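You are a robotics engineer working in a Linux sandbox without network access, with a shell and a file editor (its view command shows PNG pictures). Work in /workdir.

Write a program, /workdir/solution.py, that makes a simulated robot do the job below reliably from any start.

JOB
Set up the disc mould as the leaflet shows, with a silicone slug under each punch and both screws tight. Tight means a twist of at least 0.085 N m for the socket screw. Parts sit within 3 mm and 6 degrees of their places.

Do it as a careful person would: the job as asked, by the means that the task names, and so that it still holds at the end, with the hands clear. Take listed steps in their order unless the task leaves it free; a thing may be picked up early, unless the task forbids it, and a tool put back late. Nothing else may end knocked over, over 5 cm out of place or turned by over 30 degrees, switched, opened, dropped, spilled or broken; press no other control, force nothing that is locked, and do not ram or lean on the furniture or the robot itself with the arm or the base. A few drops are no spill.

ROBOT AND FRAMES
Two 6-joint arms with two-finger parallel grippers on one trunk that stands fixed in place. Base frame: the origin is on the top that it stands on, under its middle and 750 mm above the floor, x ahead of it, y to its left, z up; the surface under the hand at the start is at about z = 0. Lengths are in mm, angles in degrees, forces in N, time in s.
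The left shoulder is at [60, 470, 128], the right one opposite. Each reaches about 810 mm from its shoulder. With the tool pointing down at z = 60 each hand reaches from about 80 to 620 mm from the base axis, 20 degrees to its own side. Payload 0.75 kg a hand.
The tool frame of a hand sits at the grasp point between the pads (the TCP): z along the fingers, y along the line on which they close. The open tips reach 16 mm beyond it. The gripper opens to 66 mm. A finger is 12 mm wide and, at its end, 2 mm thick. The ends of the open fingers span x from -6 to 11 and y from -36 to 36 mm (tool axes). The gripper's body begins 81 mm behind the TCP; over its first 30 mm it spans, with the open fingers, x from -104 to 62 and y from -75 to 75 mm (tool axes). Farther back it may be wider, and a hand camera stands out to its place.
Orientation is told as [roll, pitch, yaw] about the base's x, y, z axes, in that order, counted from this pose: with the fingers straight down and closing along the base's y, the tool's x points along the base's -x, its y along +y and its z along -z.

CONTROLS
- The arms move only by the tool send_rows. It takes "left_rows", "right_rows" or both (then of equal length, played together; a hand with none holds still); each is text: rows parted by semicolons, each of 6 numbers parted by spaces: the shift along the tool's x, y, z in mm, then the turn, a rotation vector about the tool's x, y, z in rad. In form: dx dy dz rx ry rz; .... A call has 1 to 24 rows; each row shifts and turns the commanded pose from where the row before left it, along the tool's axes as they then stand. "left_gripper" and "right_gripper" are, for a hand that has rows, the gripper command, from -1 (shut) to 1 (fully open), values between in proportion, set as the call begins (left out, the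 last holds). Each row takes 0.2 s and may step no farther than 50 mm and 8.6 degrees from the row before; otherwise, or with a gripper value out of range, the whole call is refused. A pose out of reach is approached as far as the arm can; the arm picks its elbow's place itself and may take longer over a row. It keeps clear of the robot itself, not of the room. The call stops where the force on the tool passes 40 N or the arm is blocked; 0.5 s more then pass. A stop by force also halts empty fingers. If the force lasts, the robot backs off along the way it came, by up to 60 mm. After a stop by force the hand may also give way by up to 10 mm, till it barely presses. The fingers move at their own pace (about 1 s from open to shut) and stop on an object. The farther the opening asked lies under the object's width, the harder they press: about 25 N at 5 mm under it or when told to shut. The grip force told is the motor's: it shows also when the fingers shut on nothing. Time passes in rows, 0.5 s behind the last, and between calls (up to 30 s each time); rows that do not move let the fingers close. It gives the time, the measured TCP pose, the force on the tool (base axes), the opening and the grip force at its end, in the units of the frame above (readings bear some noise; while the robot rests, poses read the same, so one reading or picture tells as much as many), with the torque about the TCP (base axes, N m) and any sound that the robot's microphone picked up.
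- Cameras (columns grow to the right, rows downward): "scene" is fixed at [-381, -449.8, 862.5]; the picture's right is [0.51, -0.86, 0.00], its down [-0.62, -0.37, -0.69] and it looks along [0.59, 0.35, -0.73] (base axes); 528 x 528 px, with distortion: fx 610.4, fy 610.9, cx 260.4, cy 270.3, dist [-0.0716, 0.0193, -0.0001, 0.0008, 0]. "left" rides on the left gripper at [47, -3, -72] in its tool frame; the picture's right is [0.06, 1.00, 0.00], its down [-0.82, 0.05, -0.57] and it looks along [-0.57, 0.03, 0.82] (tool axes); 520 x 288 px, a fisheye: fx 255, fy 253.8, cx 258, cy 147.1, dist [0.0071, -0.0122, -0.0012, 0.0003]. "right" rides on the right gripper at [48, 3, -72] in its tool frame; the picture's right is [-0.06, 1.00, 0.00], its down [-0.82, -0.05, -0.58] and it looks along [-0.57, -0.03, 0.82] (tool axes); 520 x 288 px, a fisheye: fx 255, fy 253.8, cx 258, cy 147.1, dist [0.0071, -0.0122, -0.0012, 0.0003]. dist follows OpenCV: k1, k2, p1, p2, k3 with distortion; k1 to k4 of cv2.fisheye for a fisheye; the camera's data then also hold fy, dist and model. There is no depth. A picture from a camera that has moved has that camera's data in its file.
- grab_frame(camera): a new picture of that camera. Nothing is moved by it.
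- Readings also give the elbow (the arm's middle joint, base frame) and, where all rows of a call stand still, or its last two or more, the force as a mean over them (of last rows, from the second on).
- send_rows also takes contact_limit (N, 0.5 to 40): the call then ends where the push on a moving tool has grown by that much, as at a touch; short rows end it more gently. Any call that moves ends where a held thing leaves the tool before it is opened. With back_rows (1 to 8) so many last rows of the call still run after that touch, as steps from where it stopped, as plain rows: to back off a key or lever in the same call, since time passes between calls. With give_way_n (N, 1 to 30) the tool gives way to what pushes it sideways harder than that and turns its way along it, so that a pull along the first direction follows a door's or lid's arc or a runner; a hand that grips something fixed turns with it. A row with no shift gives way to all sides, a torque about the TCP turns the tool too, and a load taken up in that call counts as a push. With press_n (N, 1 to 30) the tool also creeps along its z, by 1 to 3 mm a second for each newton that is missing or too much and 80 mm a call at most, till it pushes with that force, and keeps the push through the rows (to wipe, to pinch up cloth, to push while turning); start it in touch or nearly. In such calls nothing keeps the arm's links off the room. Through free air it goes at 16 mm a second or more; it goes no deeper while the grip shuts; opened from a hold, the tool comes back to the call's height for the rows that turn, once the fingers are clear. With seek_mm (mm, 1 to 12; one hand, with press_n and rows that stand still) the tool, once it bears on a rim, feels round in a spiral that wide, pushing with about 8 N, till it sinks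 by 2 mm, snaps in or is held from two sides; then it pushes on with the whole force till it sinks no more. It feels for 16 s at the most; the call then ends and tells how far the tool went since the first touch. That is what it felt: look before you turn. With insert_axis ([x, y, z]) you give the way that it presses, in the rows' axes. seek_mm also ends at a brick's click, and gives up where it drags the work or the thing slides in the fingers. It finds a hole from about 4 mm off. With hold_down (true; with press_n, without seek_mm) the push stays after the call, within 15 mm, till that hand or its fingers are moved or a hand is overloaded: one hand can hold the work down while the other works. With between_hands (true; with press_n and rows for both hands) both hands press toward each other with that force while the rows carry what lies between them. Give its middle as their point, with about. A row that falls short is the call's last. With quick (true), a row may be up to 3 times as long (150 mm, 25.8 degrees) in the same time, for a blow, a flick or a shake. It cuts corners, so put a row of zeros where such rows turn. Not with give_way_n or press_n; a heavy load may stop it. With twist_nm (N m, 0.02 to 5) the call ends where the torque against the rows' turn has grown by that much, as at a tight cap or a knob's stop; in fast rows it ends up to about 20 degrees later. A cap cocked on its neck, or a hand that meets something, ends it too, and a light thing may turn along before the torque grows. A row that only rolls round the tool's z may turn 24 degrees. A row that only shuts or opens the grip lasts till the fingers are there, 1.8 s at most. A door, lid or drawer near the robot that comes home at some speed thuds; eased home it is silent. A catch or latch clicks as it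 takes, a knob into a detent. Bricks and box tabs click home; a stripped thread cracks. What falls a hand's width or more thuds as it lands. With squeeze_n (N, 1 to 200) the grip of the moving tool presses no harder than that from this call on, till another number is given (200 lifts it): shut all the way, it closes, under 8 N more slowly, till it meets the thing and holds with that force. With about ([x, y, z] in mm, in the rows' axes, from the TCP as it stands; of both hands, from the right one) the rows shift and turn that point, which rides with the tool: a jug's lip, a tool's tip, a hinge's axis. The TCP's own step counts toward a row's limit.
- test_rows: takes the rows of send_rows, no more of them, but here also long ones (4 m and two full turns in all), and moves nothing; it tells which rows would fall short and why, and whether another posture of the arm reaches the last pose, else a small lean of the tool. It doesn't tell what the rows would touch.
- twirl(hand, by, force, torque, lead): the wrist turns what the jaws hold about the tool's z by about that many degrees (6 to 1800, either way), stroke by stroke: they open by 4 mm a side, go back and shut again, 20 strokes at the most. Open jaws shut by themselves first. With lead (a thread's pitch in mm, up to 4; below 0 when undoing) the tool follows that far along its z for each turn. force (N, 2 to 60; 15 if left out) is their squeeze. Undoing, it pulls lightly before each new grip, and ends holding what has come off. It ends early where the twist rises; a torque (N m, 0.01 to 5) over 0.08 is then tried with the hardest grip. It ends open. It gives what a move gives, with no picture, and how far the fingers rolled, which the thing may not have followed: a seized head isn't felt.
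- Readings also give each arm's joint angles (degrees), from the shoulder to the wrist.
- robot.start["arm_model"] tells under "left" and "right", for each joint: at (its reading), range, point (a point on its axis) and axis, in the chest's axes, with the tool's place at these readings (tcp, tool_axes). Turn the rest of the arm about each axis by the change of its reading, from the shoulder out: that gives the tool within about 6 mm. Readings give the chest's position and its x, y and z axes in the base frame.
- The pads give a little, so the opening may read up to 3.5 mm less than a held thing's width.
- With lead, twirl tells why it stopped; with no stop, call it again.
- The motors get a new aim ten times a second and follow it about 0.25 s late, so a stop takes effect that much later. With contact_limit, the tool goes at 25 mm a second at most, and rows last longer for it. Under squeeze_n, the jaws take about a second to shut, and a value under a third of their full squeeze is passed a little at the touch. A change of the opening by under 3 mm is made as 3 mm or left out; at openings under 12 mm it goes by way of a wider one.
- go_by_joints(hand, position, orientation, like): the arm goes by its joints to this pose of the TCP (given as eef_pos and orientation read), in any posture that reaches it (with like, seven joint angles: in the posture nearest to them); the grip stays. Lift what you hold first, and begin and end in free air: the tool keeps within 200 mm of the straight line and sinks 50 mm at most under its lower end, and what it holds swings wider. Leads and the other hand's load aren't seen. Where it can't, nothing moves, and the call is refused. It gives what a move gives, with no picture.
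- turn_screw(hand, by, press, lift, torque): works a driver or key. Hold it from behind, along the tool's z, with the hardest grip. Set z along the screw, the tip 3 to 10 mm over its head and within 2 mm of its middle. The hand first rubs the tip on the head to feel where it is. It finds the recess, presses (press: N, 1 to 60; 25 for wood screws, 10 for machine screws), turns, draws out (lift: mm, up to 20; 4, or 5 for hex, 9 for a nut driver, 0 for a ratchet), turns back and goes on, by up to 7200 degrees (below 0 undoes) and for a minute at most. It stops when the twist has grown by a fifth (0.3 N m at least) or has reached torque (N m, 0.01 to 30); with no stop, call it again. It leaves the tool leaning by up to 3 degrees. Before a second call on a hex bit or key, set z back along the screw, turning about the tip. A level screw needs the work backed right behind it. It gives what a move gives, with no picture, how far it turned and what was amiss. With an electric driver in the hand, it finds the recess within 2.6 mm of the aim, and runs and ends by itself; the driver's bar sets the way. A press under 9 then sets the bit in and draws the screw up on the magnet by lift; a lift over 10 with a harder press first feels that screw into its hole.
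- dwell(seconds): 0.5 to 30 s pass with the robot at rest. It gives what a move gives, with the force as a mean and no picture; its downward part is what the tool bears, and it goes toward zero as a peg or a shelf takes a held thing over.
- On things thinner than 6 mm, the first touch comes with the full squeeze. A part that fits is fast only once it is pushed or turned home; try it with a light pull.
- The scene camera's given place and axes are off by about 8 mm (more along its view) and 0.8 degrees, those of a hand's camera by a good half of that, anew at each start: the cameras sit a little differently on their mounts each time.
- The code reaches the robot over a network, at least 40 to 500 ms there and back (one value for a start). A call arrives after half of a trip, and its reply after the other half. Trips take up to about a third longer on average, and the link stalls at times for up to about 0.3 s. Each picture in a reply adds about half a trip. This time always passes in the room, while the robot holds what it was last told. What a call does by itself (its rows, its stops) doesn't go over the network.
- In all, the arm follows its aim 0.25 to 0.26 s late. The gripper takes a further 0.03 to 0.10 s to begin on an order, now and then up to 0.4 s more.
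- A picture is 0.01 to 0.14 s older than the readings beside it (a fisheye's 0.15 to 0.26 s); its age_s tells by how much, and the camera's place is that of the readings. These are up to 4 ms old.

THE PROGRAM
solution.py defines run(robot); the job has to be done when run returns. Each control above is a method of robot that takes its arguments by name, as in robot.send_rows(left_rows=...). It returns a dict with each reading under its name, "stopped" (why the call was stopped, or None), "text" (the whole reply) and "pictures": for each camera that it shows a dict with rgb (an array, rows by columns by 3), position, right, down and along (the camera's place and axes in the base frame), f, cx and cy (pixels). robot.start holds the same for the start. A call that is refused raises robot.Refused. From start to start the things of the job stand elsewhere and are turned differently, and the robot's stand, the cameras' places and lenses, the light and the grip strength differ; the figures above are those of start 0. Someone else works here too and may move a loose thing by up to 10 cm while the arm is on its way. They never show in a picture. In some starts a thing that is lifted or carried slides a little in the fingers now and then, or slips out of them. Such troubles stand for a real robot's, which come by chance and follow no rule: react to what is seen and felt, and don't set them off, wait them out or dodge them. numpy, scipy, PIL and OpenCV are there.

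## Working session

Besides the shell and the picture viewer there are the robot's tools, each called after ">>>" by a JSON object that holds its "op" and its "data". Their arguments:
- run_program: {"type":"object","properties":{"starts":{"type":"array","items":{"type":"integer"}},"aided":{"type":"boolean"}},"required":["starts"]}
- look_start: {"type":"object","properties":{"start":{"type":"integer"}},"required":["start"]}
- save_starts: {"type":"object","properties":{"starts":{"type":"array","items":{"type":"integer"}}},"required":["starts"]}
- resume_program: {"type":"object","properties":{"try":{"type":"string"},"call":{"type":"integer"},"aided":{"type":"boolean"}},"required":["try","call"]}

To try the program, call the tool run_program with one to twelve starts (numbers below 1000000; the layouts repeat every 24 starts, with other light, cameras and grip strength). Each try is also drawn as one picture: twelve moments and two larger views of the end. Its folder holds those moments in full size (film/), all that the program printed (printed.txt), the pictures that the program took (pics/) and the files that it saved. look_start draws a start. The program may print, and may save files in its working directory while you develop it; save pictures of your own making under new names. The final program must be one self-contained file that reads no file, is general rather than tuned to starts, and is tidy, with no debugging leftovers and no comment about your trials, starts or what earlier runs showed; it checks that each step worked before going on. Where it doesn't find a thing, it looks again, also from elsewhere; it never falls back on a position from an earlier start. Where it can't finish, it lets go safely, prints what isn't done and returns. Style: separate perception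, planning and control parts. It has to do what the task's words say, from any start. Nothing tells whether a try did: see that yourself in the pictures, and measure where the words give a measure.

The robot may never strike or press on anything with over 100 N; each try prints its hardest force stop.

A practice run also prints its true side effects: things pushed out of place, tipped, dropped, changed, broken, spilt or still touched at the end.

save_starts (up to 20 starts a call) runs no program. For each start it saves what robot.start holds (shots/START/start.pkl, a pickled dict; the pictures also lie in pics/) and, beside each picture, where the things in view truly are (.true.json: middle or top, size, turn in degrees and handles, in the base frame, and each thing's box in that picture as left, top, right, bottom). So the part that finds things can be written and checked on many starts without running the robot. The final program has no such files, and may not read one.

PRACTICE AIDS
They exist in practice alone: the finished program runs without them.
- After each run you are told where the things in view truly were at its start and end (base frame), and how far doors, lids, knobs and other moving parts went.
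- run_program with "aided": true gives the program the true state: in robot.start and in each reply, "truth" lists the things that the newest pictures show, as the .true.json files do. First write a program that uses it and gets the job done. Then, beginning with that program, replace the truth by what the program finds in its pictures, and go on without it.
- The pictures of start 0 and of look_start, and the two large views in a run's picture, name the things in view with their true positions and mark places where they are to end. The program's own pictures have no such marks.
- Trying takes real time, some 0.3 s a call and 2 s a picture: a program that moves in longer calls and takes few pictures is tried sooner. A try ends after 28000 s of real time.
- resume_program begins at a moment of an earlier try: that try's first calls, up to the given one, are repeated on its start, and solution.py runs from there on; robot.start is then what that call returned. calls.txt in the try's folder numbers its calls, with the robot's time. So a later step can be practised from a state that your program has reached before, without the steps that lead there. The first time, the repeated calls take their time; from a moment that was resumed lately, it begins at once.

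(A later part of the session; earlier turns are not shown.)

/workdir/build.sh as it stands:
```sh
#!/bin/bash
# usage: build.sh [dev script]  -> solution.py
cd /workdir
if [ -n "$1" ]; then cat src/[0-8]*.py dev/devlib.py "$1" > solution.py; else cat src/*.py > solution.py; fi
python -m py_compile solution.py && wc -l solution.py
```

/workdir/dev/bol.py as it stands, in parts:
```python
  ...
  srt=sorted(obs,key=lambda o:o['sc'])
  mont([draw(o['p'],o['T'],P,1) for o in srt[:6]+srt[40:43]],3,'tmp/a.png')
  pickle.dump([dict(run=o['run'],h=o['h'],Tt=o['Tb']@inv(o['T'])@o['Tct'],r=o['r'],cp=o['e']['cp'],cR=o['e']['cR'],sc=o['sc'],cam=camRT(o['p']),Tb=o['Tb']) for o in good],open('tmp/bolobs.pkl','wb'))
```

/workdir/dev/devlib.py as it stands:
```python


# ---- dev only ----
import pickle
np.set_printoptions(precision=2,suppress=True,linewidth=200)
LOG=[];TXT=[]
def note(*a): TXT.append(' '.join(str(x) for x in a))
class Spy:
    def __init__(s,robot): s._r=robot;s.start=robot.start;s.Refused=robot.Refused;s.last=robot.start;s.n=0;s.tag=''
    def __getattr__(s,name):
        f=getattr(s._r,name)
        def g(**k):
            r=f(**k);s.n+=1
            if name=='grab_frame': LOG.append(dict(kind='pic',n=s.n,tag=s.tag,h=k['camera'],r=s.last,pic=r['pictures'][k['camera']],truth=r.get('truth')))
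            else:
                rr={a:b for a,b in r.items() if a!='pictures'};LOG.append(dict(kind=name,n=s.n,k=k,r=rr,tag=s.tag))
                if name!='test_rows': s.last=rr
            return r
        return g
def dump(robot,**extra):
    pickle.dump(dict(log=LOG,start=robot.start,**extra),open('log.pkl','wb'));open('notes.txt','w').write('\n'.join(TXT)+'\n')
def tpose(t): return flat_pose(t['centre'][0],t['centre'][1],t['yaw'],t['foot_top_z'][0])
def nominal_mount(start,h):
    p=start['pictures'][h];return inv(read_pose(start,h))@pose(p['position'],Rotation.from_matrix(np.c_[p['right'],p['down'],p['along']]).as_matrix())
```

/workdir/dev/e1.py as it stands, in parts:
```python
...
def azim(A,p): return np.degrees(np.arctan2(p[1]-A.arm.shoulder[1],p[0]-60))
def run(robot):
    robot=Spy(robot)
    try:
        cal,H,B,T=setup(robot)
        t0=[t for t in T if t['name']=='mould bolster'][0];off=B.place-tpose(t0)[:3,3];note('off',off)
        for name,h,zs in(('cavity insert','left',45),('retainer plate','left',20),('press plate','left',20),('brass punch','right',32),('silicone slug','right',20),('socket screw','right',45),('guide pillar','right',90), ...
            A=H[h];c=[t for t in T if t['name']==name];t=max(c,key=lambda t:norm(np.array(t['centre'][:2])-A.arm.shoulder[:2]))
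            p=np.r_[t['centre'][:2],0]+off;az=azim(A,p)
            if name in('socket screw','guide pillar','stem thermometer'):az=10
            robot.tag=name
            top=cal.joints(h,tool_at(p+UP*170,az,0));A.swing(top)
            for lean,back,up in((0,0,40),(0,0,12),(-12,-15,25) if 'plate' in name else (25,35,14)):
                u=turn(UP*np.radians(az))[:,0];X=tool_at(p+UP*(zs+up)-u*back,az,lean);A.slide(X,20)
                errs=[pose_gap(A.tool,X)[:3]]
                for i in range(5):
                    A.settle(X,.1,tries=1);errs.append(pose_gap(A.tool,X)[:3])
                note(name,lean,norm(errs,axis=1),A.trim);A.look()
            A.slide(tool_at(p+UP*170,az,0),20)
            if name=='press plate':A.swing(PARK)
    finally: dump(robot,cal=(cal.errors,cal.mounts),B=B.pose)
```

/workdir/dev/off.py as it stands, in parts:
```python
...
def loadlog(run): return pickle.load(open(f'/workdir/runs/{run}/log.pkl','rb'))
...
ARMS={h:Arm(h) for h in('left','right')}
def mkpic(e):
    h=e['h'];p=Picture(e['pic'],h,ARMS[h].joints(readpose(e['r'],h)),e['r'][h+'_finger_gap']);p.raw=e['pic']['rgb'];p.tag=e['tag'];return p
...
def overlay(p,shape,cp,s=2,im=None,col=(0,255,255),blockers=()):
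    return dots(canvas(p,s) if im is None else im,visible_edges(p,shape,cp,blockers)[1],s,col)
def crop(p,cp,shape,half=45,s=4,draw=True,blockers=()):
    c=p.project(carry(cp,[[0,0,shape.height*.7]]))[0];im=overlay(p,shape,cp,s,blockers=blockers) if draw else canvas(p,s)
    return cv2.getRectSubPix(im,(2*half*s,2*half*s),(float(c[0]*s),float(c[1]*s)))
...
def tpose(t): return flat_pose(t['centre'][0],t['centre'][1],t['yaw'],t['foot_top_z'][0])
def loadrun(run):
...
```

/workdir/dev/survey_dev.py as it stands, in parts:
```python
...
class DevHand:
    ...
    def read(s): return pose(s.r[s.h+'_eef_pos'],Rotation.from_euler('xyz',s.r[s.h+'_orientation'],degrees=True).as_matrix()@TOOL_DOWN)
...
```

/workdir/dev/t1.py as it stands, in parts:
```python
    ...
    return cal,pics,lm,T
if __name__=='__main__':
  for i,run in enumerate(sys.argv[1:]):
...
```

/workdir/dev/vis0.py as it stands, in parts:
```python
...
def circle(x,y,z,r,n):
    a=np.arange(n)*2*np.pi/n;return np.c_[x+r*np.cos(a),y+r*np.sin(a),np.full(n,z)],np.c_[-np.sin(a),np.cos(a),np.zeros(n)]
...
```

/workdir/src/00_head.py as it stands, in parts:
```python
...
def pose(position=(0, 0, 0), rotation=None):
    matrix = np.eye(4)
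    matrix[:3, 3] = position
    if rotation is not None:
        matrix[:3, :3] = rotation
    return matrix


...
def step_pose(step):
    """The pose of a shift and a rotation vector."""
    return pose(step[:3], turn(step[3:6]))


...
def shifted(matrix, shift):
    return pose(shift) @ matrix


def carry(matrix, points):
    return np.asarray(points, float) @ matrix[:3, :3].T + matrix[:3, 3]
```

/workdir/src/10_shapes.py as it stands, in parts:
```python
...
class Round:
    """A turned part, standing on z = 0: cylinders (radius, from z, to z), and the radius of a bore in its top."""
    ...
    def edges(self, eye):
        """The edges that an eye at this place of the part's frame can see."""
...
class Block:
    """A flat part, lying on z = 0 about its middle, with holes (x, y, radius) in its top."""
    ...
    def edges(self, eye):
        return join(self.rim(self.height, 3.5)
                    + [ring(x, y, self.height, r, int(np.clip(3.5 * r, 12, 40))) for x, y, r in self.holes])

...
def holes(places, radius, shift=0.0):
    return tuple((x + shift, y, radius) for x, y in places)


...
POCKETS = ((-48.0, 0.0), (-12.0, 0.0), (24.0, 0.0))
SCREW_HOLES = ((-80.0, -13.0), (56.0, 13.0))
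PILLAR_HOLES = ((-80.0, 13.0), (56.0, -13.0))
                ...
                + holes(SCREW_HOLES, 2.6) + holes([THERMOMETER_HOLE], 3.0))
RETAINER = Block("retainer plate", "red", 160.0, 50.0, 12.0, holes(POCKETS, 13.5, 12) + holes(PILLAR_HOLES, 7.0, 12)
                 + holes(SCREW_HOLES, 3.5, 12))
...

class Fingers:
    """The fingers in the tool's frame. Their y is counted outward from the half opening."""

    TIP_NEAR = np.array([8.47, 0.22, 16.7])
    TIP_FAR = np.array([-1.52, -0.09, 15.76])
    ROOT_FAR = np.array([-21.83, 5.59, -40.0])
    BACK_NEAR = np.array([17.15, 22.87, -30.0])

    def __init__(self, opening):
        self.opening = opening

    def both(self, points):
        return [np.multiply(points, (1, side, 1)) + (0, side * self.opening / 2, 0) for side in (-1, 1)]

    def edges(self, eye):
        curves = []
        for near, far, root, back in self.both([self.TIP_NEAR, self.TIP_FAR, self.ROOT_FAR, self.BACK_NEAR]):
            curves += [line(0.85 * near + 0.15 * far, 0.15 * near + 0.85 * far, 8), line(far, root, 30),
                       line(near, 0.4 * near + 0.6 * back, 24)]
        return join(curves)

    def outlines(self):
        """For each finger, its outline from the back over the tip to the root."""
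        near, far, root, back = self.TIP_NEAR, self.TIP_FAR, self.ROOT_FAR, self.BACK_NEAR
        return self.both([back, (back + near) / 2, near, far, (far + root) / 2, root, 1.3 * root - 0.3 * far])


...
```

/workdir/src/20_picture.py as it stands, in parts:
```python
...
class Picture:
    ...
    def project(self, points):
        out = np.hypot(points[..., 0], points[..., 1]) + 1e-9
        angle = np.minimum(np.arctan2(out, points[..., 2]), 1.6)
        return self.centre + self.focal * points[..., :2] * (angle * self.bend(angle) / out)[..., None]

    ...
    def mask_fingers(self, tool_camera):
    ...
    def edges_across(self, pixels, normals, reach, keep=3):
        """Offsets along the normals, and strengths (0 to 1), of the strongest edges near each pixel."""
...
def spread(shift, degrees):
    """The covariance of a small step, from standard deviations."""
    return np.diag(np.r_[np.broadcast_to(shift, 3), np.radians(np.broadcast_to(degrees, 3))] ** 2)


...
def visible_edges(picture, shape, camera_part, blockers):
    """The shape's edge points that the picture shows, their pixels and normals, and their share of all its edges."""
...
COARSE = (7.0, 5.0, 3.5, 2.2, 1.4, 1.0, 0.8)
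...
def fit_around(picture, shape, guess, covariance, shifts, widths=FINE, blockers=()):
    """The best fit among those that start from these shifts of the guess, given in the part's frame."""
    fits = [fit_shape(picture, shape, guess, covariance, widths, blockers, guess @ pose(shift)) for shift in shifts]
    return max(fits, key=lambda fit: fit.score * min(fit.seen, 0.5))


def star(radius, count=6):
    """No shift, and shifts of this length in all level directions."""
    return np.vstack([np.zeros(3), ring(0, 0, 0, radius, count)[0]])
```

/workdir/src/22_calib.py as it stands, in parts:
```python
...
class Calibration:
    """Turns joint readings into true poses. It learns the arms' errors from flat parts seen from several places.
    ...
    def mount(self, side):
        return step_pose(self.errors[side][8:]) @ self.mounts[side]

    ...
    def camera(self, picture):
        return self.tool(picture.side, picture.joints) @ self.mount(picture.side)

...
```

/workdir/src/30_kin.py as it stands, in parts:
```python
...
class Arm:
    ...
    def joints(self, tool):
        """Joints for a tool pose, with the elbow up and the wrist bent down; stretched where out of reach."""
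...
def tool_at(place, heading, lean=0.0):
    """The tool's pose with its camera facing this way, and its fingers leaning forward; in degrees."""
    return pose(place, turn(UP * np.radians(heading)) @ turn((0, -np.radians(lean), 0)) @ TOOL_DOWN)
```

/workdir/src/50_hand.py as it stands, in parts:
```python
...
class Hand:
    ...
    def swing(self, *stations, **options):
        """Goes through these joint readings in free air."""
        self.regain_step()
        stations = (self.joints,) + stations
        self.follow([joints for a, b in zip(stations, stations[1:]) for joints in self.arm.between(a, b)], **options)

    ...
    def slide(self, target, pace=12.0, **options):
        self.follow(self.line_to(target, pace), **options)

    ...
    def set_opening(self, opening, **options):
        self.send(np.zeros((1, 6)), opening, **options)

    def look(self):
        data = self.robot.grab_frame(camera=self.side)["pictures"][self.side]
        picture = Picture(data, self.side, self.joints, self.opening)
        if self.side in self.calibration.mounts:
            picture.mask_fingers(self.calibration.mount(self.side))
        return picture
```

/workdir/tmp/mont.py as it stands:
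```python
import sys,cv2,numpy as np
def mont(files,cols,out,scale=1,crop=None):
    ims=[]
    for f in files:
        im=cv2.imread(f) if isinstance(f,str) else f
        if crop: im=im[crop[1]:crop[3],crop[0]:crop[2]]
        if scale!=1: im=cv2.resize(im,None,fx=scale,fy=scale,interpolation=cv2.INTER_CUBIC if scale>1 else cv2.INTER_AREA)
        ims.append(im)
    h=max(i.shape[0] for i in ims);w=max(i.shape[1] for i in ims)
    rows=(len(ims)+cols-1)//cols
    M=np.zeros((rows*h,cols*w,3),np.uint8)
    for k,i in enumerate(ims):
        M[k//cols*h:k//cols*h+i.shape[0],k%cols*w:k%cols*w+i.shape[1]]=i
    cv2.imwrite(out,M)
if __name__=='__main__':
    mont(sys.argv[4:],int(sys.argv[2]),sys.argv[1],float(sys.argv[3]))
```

```bash
cd /workdir && cat > dev/meas.py <<'E'
from dev.off import *
from scipy.optimize import least_squares
def joint_fit(views,make,p0,X0,widths=(4,3,2,1.3,.9,.8),psd=3.,zsd=.7):
    """views: (picture, world camera). fits shape parameters, the pose and a small shift of each view"""
    p=np.array(p0,float);X=X0.copy();n=len(p);m=len(views);x=np.r_[p,np.zeros(6),np.zeros(3*m)]
    def cp(x,k): return inv(views[k][1])@shifted(X0@step_pose(x[n:n+6]*[1,1,1,.01,.01,.01]),x[n+6+3*k:n+9+3*k])
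    for w in widths:
        data=[]
        for k,(pic,C) in enumerate(views):
            c=cp(x,k);pts,px,nr,_=visible_edges(pic,make(*x[:n]),c,());off,st=pic.edges_across(px,nr,max(3,2*w))
            wt=st*np.exp(-.5*(off/w)**2);b=wt.argmax(1);ar=np.arange(len(b));o=off[ar,b];wt=wt[ar,b]
            # parameter derivative through nearest point of the perturbed shape
            D=[]
            eye=inv(c)[:3,3]
            for i in range(n):
                q=x[:n].copy();q[i]+=1e-3;P2=make(*q).edges(eye)[0];d=norm(pts[:,None]-P2[None],axis=2);j=d.argmin(1);dd=(P2[j]-pts)/1e-3;dd[d.min(1)>.01]=0;D.append(dd)
            data.append((pts,px,nr,o,wt,np.array(D)))
        xb=x.copy()
        def res(x):
            R=[]
            for k,(pts,px,nr,o,wt,D) in enumerate(data):
                P=pts+np.tensordot(x[:n]-xb[:n],D,1);R.append((((views[k][0].project(carry(cp(x,k),P))-px)*nr).sum(1)-o)*np.sqrt(wt)/w)
            return np.r_[np.concatenate(R),(x[:n]-p0)/psd,x[n:n+6]/[8,8,zsd,.5,.5,3],x[n+6:]/.4]
        s=least_squares(res,x,loss='soft_l1');x=s.x
    sd=np.sqrt(np.diag(inv(s.jac.T@s.jac)))[:n]
    return x[:n],sd,[cp(x,k) for k in range(m)],x[n:n+6]
if __name__=='__main__':
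    d,cal,pics=loadrun('007_start0');T=d['start']['truth'];ims=[]
    for name,make,p0 in(('cavity insert',lambda r0,h0,r1,b:Round('','',((r0,0,h0),(r1,h0,40)),b),(15,12,12.5,9.5)),
        ('brass punch',lambda r0,h0,r1:Round('','',((r0,0,h0),(r1,h0,27))),(9,15,12.5)),
        ('silicone slug',lambda r0,h:Round('','',((r0,0,h),)),(8.5,11)),
        ('socket screw',lambda r0,h0,r1:Round('','',((r0,13,h0),(r1,h0,26))),(3,18,5)),
        ('guide pillar',lambda r0,h:Round('','',((r0,22,h),)),(6,80)),
        ('stem thermometer',lambda r0,h0,r1:Round('','',((r0,22,h0),(r1,h0,47))),(3,36,15)),
        ('retainer plate',lambda a,b,c,h:Block('','',160,50,h,holes(POCKETS,a,12)+holes(PILLAR_HOLES,b,12)+holes(SCREW_HOLES,c,12)),(13.5,7,3.5,12)),
        ('press plate',lambda b,h:Block('','',160,50,h,holes(PILLAR_HOLES,b,12)),(7,12))):
        ps=[p for p in pics if p.tag==name];A=ARMS[ps[0].side]
        t=max([t for t in T if t['name']==name],key=lambda t:norm(np.array(t['centre'][:2])-A.shoulder[:2]))
        X=shifted(tpose(t),(0,-1.5,0));C=cal.camera(ps[1]);g=inv(C)@X
        f=fit_around(ps[1],make(*p0),g,spread((3,3,.5),(.2,.2,2)),star(3),COARSE);X=C@f.pose
        p,sd,cps,dx=joint_fit([(p,cal.camera(p)) for p in ps],make,np.array(p0,float),X)
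        print(name,p,sd,X[:3,3]-tpose(t)[:3,3],dx)
        if 'plate' not in name: ims+= [crop(q,c@pose((0,0,15 if 'pil' in name else 0)),make(*p),40,4,False) *0+cv2.getRectSubPix(overlay(q,make(*p),c,4),(320,320),tuple(float(v) for v in 4*q.project(carry(c,[[0,0,make(*p).height*.75]]))[0])) for q,c in list(zip(ps,cps))[1:]]
    mont(ims,4,'tmp/a.png')
E
python dev/meas.py
```

```text
cavity insert [14.83 16.93 12.43  8.97] [0.11 0.27 0.08 0.08] [ 1.22 -2.39 -1.36] [ 0.11 -0.02  0.28  0.51 -1.08  0.02]
brass punch [ 8.21 16.38 12.19] [0.15 0.22 0.09] [-2.25  0.98 -0.94] [ 0.44  0.32  0.53  0.26  0.41 -0.01]
silicone slug [8.48 8.99] [0.07 0.25] [-2.72 -0.67 -0.51] [-0.25  0.13  0.72 -0.03  0.18  0.  ]
socket screw [ 2.4  19.81  4.64] [0.2  0.4  0.06] [-3.16 -2.11 -0.41] [ 0.37 -0.31  0.37  0.1   0.03 -0.  ]
guide pillar [ 5.96 78.67] [0.05 0.54] [-6.09 -2.04 -0.21] [ 0.04 -0.35  0.13 -0.91  0.31 -0.02]
stem thermometer [ 0.01 34.74 13.65] [0.17 0.23 0.12] [-5.8  -1.14 -0.17] [-0.51 -1.53 -1.27  0.19 -0.11  0.  ]
retainer plate [12.91  6.62  3.38 12.55] [0.02 0.07 0.1  0.73] [ 1.2  -1.67  0.07] [-0.35 -0.14  0.03  0.37  0.27  0.36]
press plate [ 6.84 12.17] [0.05 0.73] [ 2.01 -2.27  0.91] [ 0.26 -0.43  0.01 -0.29  0.42  0.37]
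```

View /workdir/tmp/a.png

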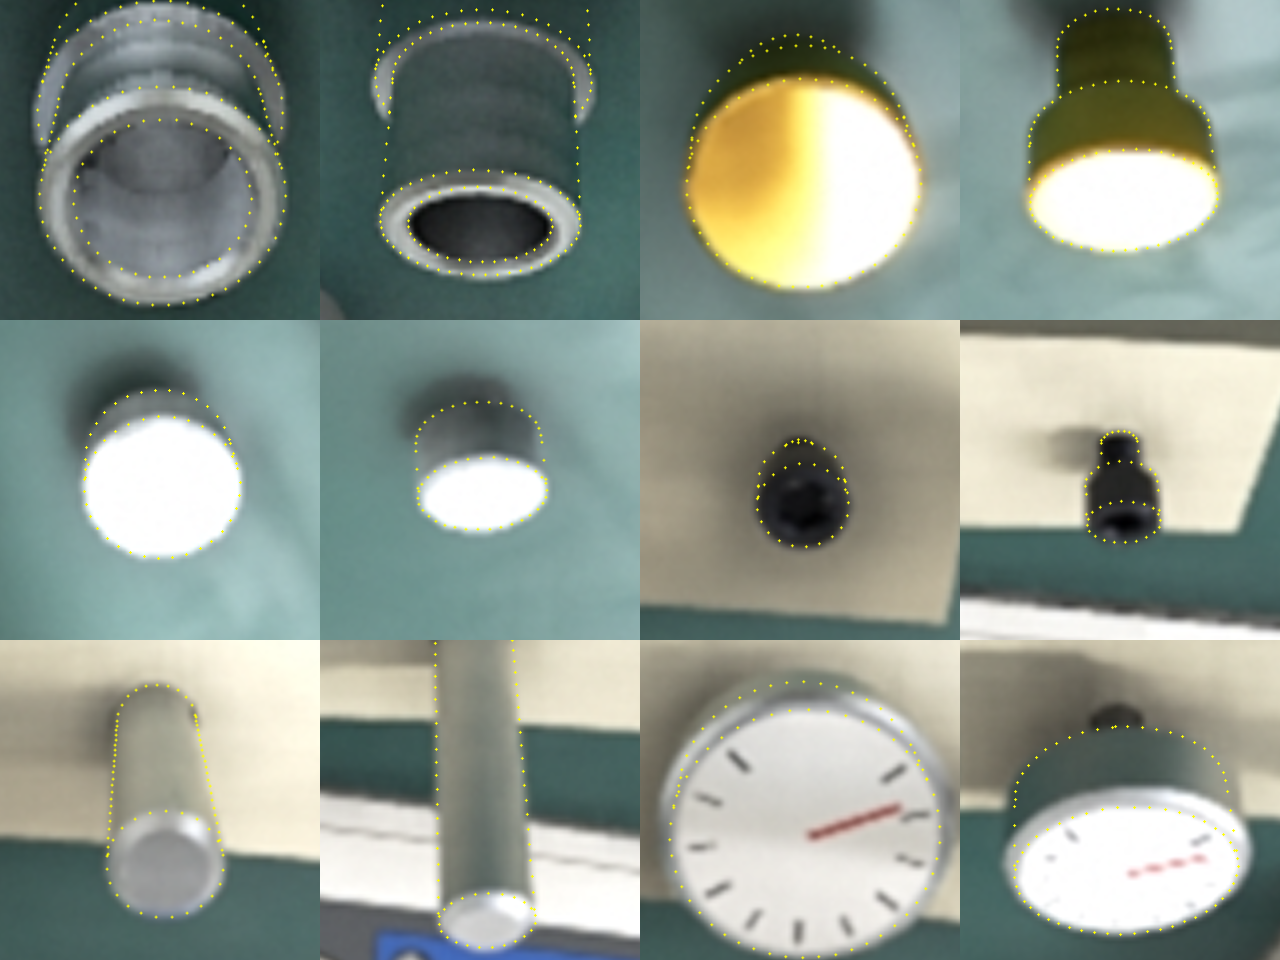

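```bash
cd /workdir && python - <<'E'
import re
s=open('src/10_shapes.py').read()
a=s.index('RETAINER = Block');b=s.index('class Fingers')
s=s[:a]+'''RETAINER = Block("retainer plate", "red", 160.0, 50.0, 12.0, holes(POCKETS, 12.9, 12) + holes(PILLAR_HOLES, 6.6, 12)
                 + holes(SCREW_HOLES, 3.4, 12))
PRESS_PLATE = Block("press plate", "blue", 160.0, 50.0, 12.0, holes(PILLAR_HOLES, 6.8, 12))
RACK = Block("rack", "beige", 230.0, 36.0, 26.0)
INSERT = Round("insert", "steel", ((14.9, 0.0, 16.5), (12.45, 16.5, 39.6)), bore=9.0)
SLUG = Round("slug", "white", ((8.5, 0.0, 10.0),))
PUNCH = Round("punch", "brass", ((8.4, 0.0, 16.3), (12.25, 16.3, 26.7)))
SCREW = Round("screw", "black", ((2.5, 0.0, 19.5), (4.75, 19.5, 26.0)))
PILLAR = Round("pillar", "steel", ((6.0, 0.0, 79.0),))
THERMOMETER = Round("thermometer", "white", ((2.9, 0.0, 34.7), (15.0, 34.7, 46.5)))


'''+s[b:]
open('src/10_shapes.py','w').write(s)
E
python - <<'E'
from dev.off import *
d,cal,pics=loadrun('007_start0')
# rectified views of the mast, leaflet, rack
def rect(p,z,xr,yr,s=2):
    X,Y=np.meshgrid(np.arange(xr[1],xr[0],-1/s),np.arange(yr[1],yr[0],-1/s),indexing='ij');W=np.stack([X,Y,0*X+z],-1)
    px=p.project(carry(inv(cal.camera(p)),W));return cv2.remap(p.raw[...,::-1].copy(),px[...,0].astype('f'),px[...,1].astype('f'),1)
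ps=[p for p in pics if p.tag]
mont([cv2.rotate(p.raw[...,::-1],cv2.ROTATE_180) for p in (ps[0],ps[2],ps[18],ps[21],pics[4],pics[11])],2,'tmp/a.png',1.3)
E
```

```text
(no output)
```

View /workdir/tmp/a.png

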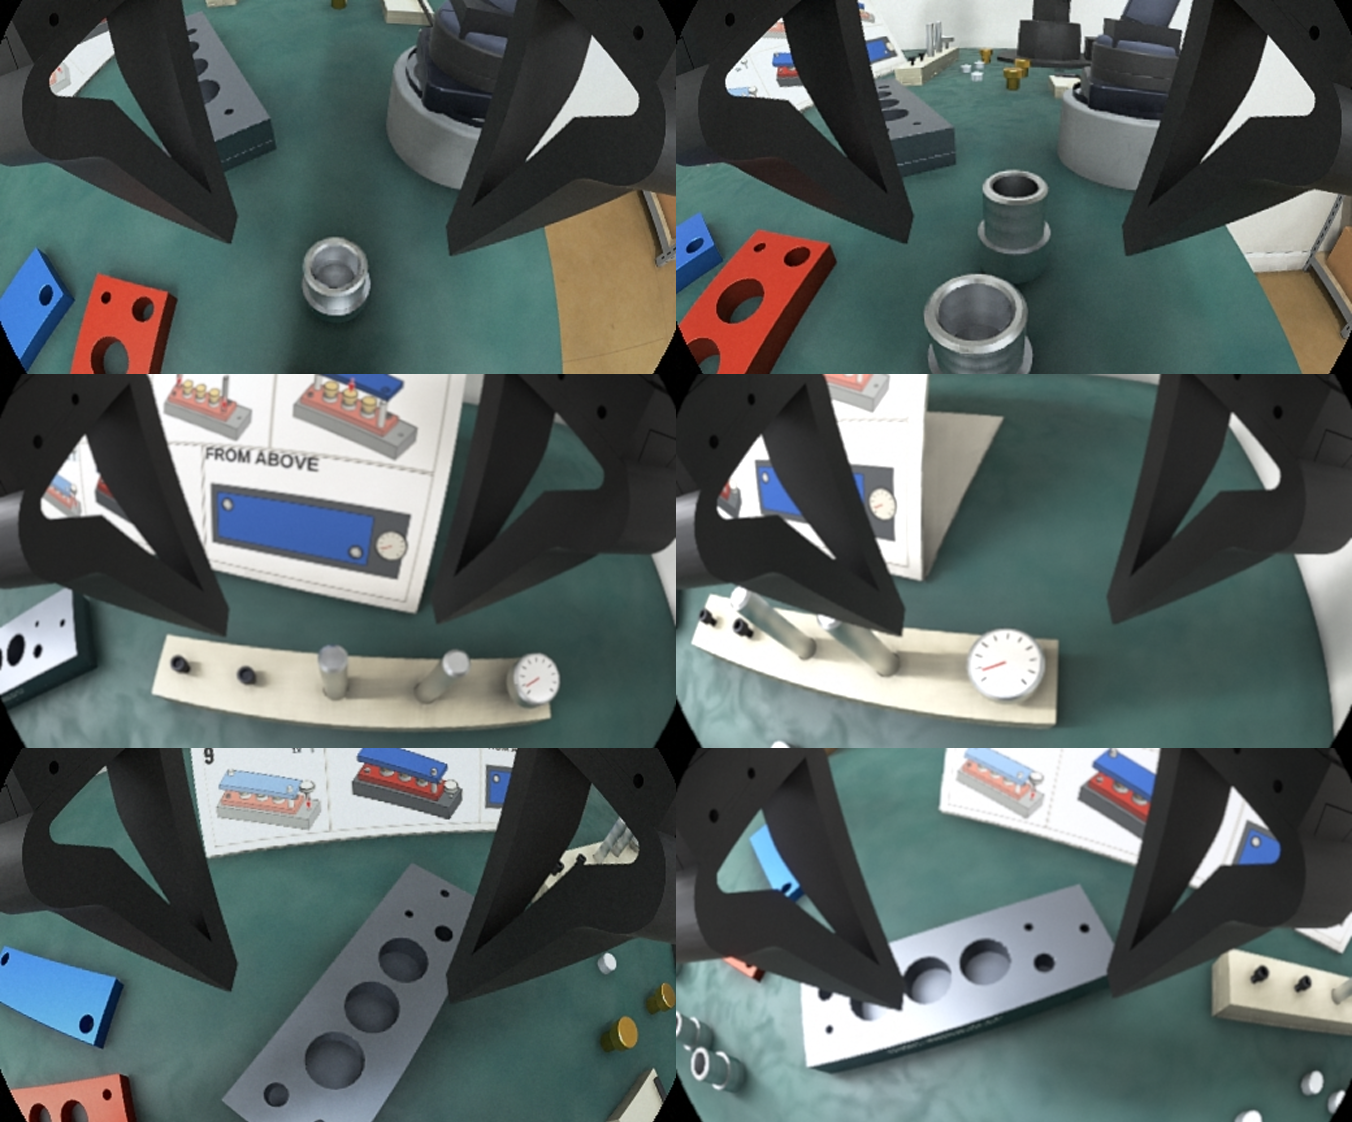

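View /workdir/runs/007_start0/film.png

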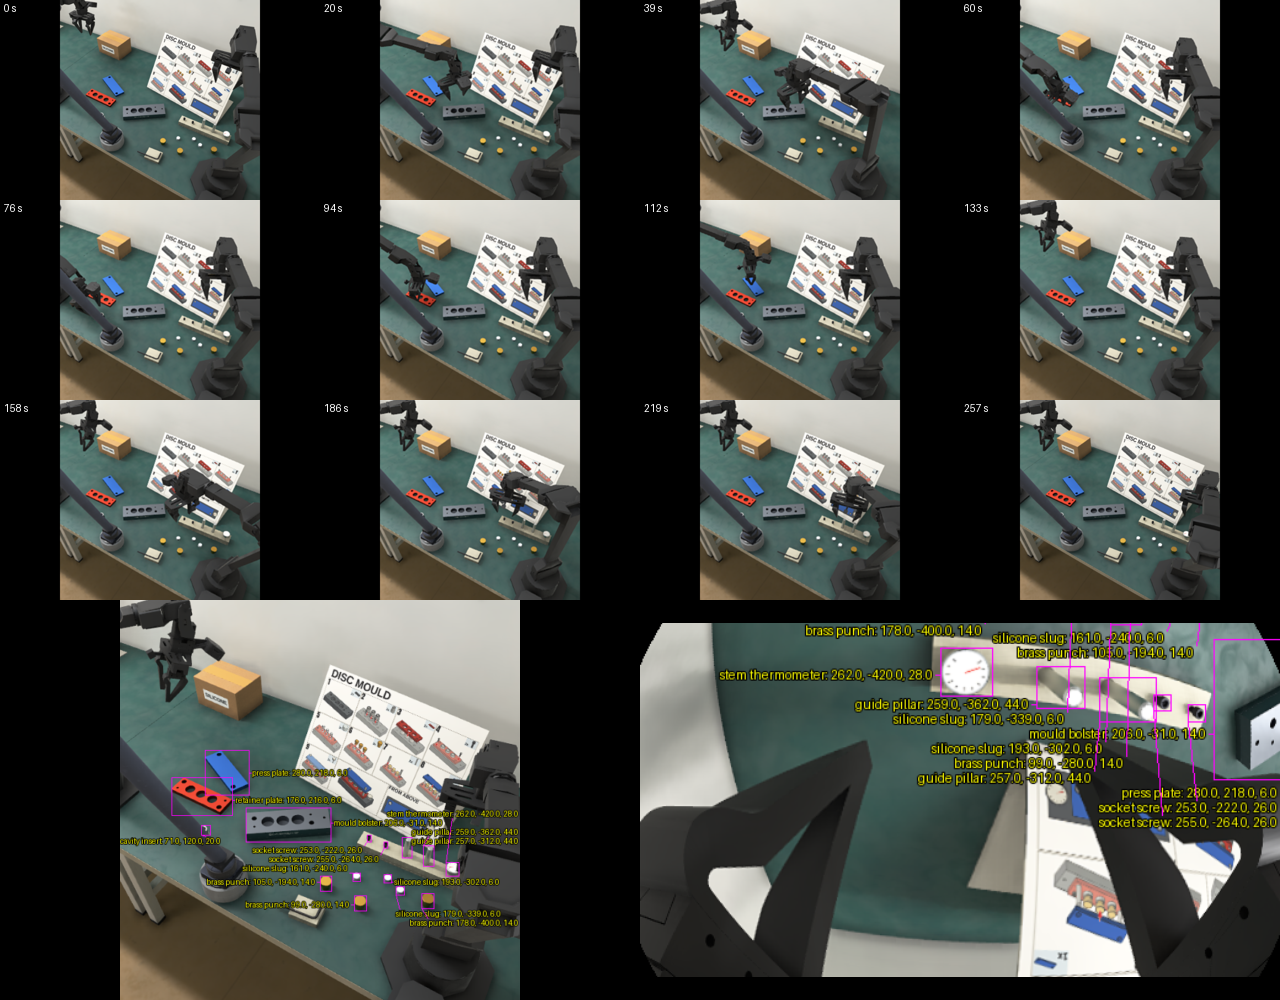

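```bash
cd /workdir && cat >> dev/off.py <<'E'
def load6(run):
    d=loadlog(run);cal=Calibration(ARMS);c,lm=pickle.load(open(f'/workdir/tmp/cal_{run}.pkl','rb'))
    for h in c:cal.errors[h],cal.mounts[h]=c[h]
    pics=[mkpic(e) for e in d['log'] if e['kind']=='pic']
    for p in pics:p.mask_fingers(cal.mount(p.side))
    return d,cal,pics,lm
def rect(p,C,o,ax,ay,xr,yr,s=2,grid=50):
    X,Y=np.meshgrid(np.arange(xr[0],xr[1],1/s),np.arange(yr[1],yr[0],-1/s));W=np.array(o)+X[...,None]*np.array(ax)+Y[...,None]*np.array(ay)
    px=p.project(carry(inv(C),W));im=cv2.remap(p.raw[...,::-1].copy(),px[...,0].astype('f'),px[...,1].astype('f'),1)
    if grid:
        for x in range(-1000,1000,grid):
            for y in range(-1000,1000,grid):
                u,v=int((x-xr[0])*s),int((yr[1]-y)*s)
                if 0<=u<im.shape[1] and 0<=v<im.shape[0]:cv2.circle(im,(u,v),2 if x and y else 3,(0,255,255) if x and y else (0,0,255),-1)
    return im
E
python - <<'E'
from dev.off import *
ims=[]
for n in (0,3,9,14):
    s=pickle.load(open(f'shots/{n}/start.pkl','rb'));p=s['pictures']['scene'];R=np.c_[p['right'],p['down'],p['along']];print(p['position'])
    X,Y=np.meshgrid(np.arange(-250,100,1.),np.arange(400,-20,-1.));W=np.stack([X,0*X,Y],-1).reshape(-1,3)
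    px=cv2.projectPoints((W-p['position'])@R,np.zeros(3),np.zeros(3),np.array([[p['f'],0,p['cx']],[0,p['fy'],p['cy']],[0,0,1]]),np.array(p['dist']))[0].reshape(*X.shape,2).astype('f')
    im=cv2.remap(p['rgb'][...,::-1].copy(),px[...,0],px[...,1],1)
    for x in range(-250,100,50):
        for y in range(0,400,50):cv2.circle(im,(x+250,400-y),2,(0,255,255) if x and y else (0,0,255),-1)
    ims.append(im)
d,cal,pics=loadrun('007_start0');ps=[p for p in pics if p.tag]
for p in (ps[2],ps[11],ps[14],pics[6]): ims.append(rect(p,cal.camera(p),(0,0,0),(1,0,0),(0,0,1),(-250,100),(-20,400),1))
mont(ims,4,'tmp/a.png')
E
```

```text
[-381.  -449.8  862.5]
[-148.1  582.5  957.2]
[-226.1  445.7  977. ]
[-656.4  895.   890.4]
```

View /workdir/tmp/a.png

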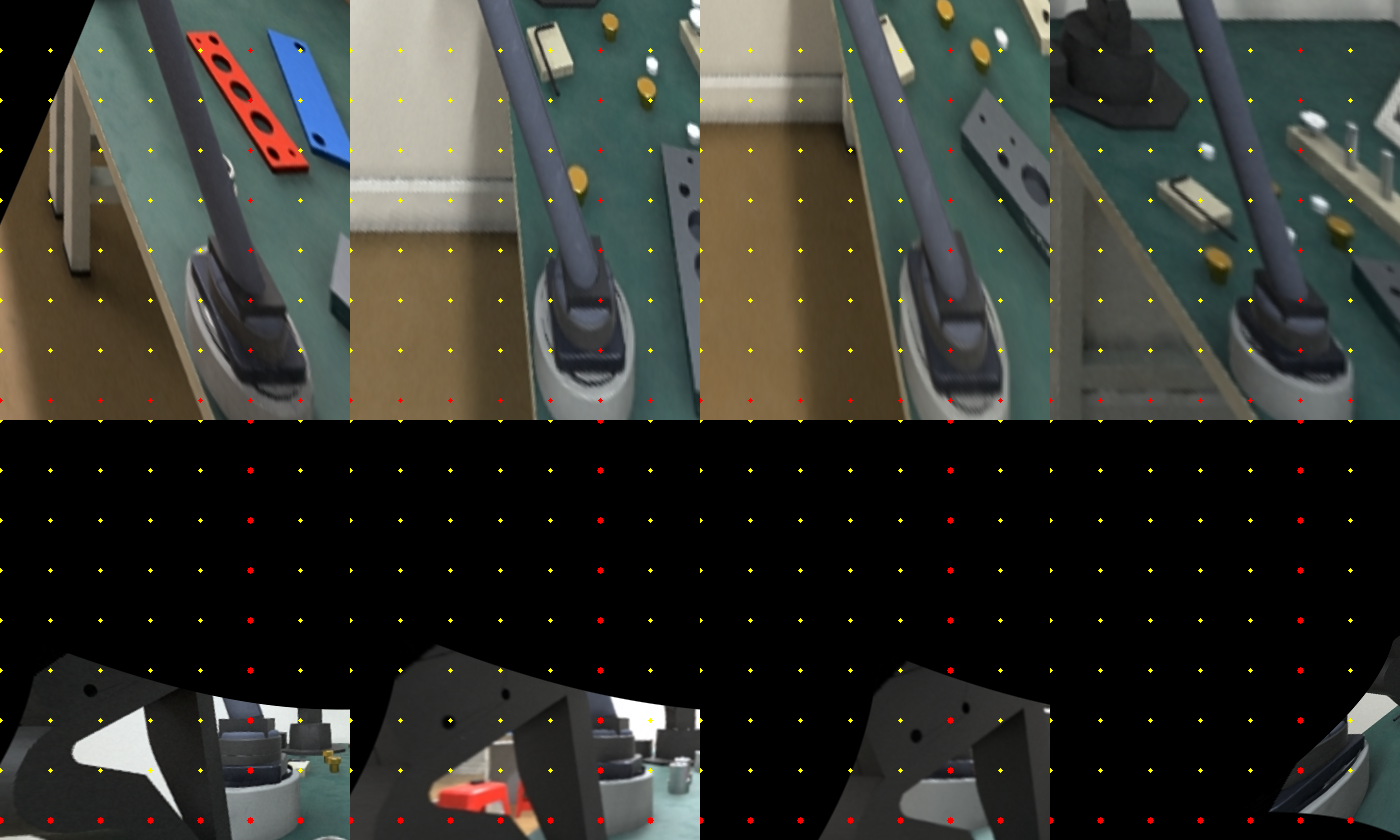

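```bash
cd /workdir && python - <<'E'
s=open('dev/e1.py').read()
a=s.index("        t0=[t for")
b=s.index("    finally")
open('dev/common.py','w').write(s[:s.index('def run(robot)')])
open('dev/e3.py','w').write(s[:a]+'''        L,R=H['left'],H['right']
        L.swing(cal.joints('left',tool_at((150,130,150),-90,55)))
        for op in (66,25):
          for hd in (90,0,180,-70):
            R.swing(cal.joints('right',tool_at((150,-130,60+80),hd,0)));R.slide(tool_at((150,-130,60),hd,0));R.set_opening(op)
            robot.tag=(R.tool,op);L.look();R.slide(tool_at((150,-130,140),hd,0))
'''+s[b:])
E
./build.sh dev/e3.py
```

```text
824 solution.py
```

>>> {"op": "run_program", "data": {"starts": [0], "aided": true}}

```text
start 0: the program ran to its end; ended at 154 s after 77 calls; force stops 0; side effects: none; picture: runs/009_start0/film.png
truly, at the start (base frame, mm): mould bolster middle [206.0, -31.0, 14.0], turned -53.0 degrees; cavity insert middle [71.0, 120.0, 20.0], turned -108.0 degrees; silicone slug middle [161.0, -240.0, 6.0], turned -119.0 degrees; brass punch middle [105.0, -194.0, 14.0], turned -66.0 degrees; cavity insert middle [74.0, 179.0, 20.0], turned -60.0 degrees; silicone slug middle [193.0, -302.0, 6.0], turned -57.0 degrees; brass punch middle [99.0, -280.0, 14.0], turned -79.0 degrees; silicone slug middle [179.0, -339.0, 6.0], turned -87.0 degrees; brass punch middle [178.0, -400.0, 14.0], turned -81.0 degrees; retainer plate middle [176.0, 216.0, 6.0], turned -89.0 degrees; press plate middle [280.0, 218.0, 6.0], turned -115.0 degrees; guide pillar middle [257.0, -312.0, 44.0], turned -88.0 degrees; guide pillar middle [259.0, -362.0, 44.0], turned -88.0 degrees; stem thermometer middle [262.0, -420.0, 28.0], turned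 -88.0 degrees; socket screw middle [253.0, -222.0, 26.0], turned -88.0 degrees; socket screw middle [255.0, -264.0, 26.0], turned -88.0 degrees
truly, at the end (base frame, mm): mould bolster middle [206.0, -31.0, 14.0], turned -53.0 degrees; cavity insert middle [71.0, 120.0, 20.0], turned -108.0 degrees; silicone slug middle [161.0, -240.0, 6.0], turned -119.0 degrees; brass punch middle [105.0, -194.0, 14.0], turned -66.0 degrees; silicone slug middle [193.0, -302.0, 6.0], turned -57.0 degrees; brass punch middle [99.0, -280.0, 14.0], turned -79.0 degrees; silicone slug middle [179.0, -339.0, 6.0], turned -87.0 degrees; brass punch middle [178.0, -400.0, 14.0], turned -81.0 degrees; retainer plate middle [176.0, 216.0, 6.0], turned -89.0 degrees; press plate middle [280.0, 218.0, 6.0], turned -115.0 degrees; guide pillar middle [257.0, -312.0, 44.0], turned -88.0 degrees; guide pillar middle [259.0, -362.0, 44.0], turned -88.0 degrees; stem thermometer middle [262.0, -420.0, 28.0], turned -88.0 degrees; socket screw middle [253.0, -222.0, 26.0], turned -88.0 degrees; socket screw middle [255.0, -264.0, 26.0], turned -88.0 degrees; hex key middle [28.0, -173.0, 19.0], turned -83.0 degrees
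```

```bash
cd /workdir && python - <<'E'
from dev.off import *
d,cal,pics=loadrun('009_start0');ps=[p for p in pics if not isinstance(p.tag,str)];ims=[]
for i in (0,1,2,4,5,6):
    p=ps[i];T=p.tag[0];ax=T[:3,1] if i%4==0 else T[:3,0]
    ims.append(rect(p,cal.camera(p),T[:3,3],ax,-T[:3,2],(-130,130),(-30,230),1.7,25))
mont(ims,3,'tmp/a.png')
E
```

```text
(no output)
```

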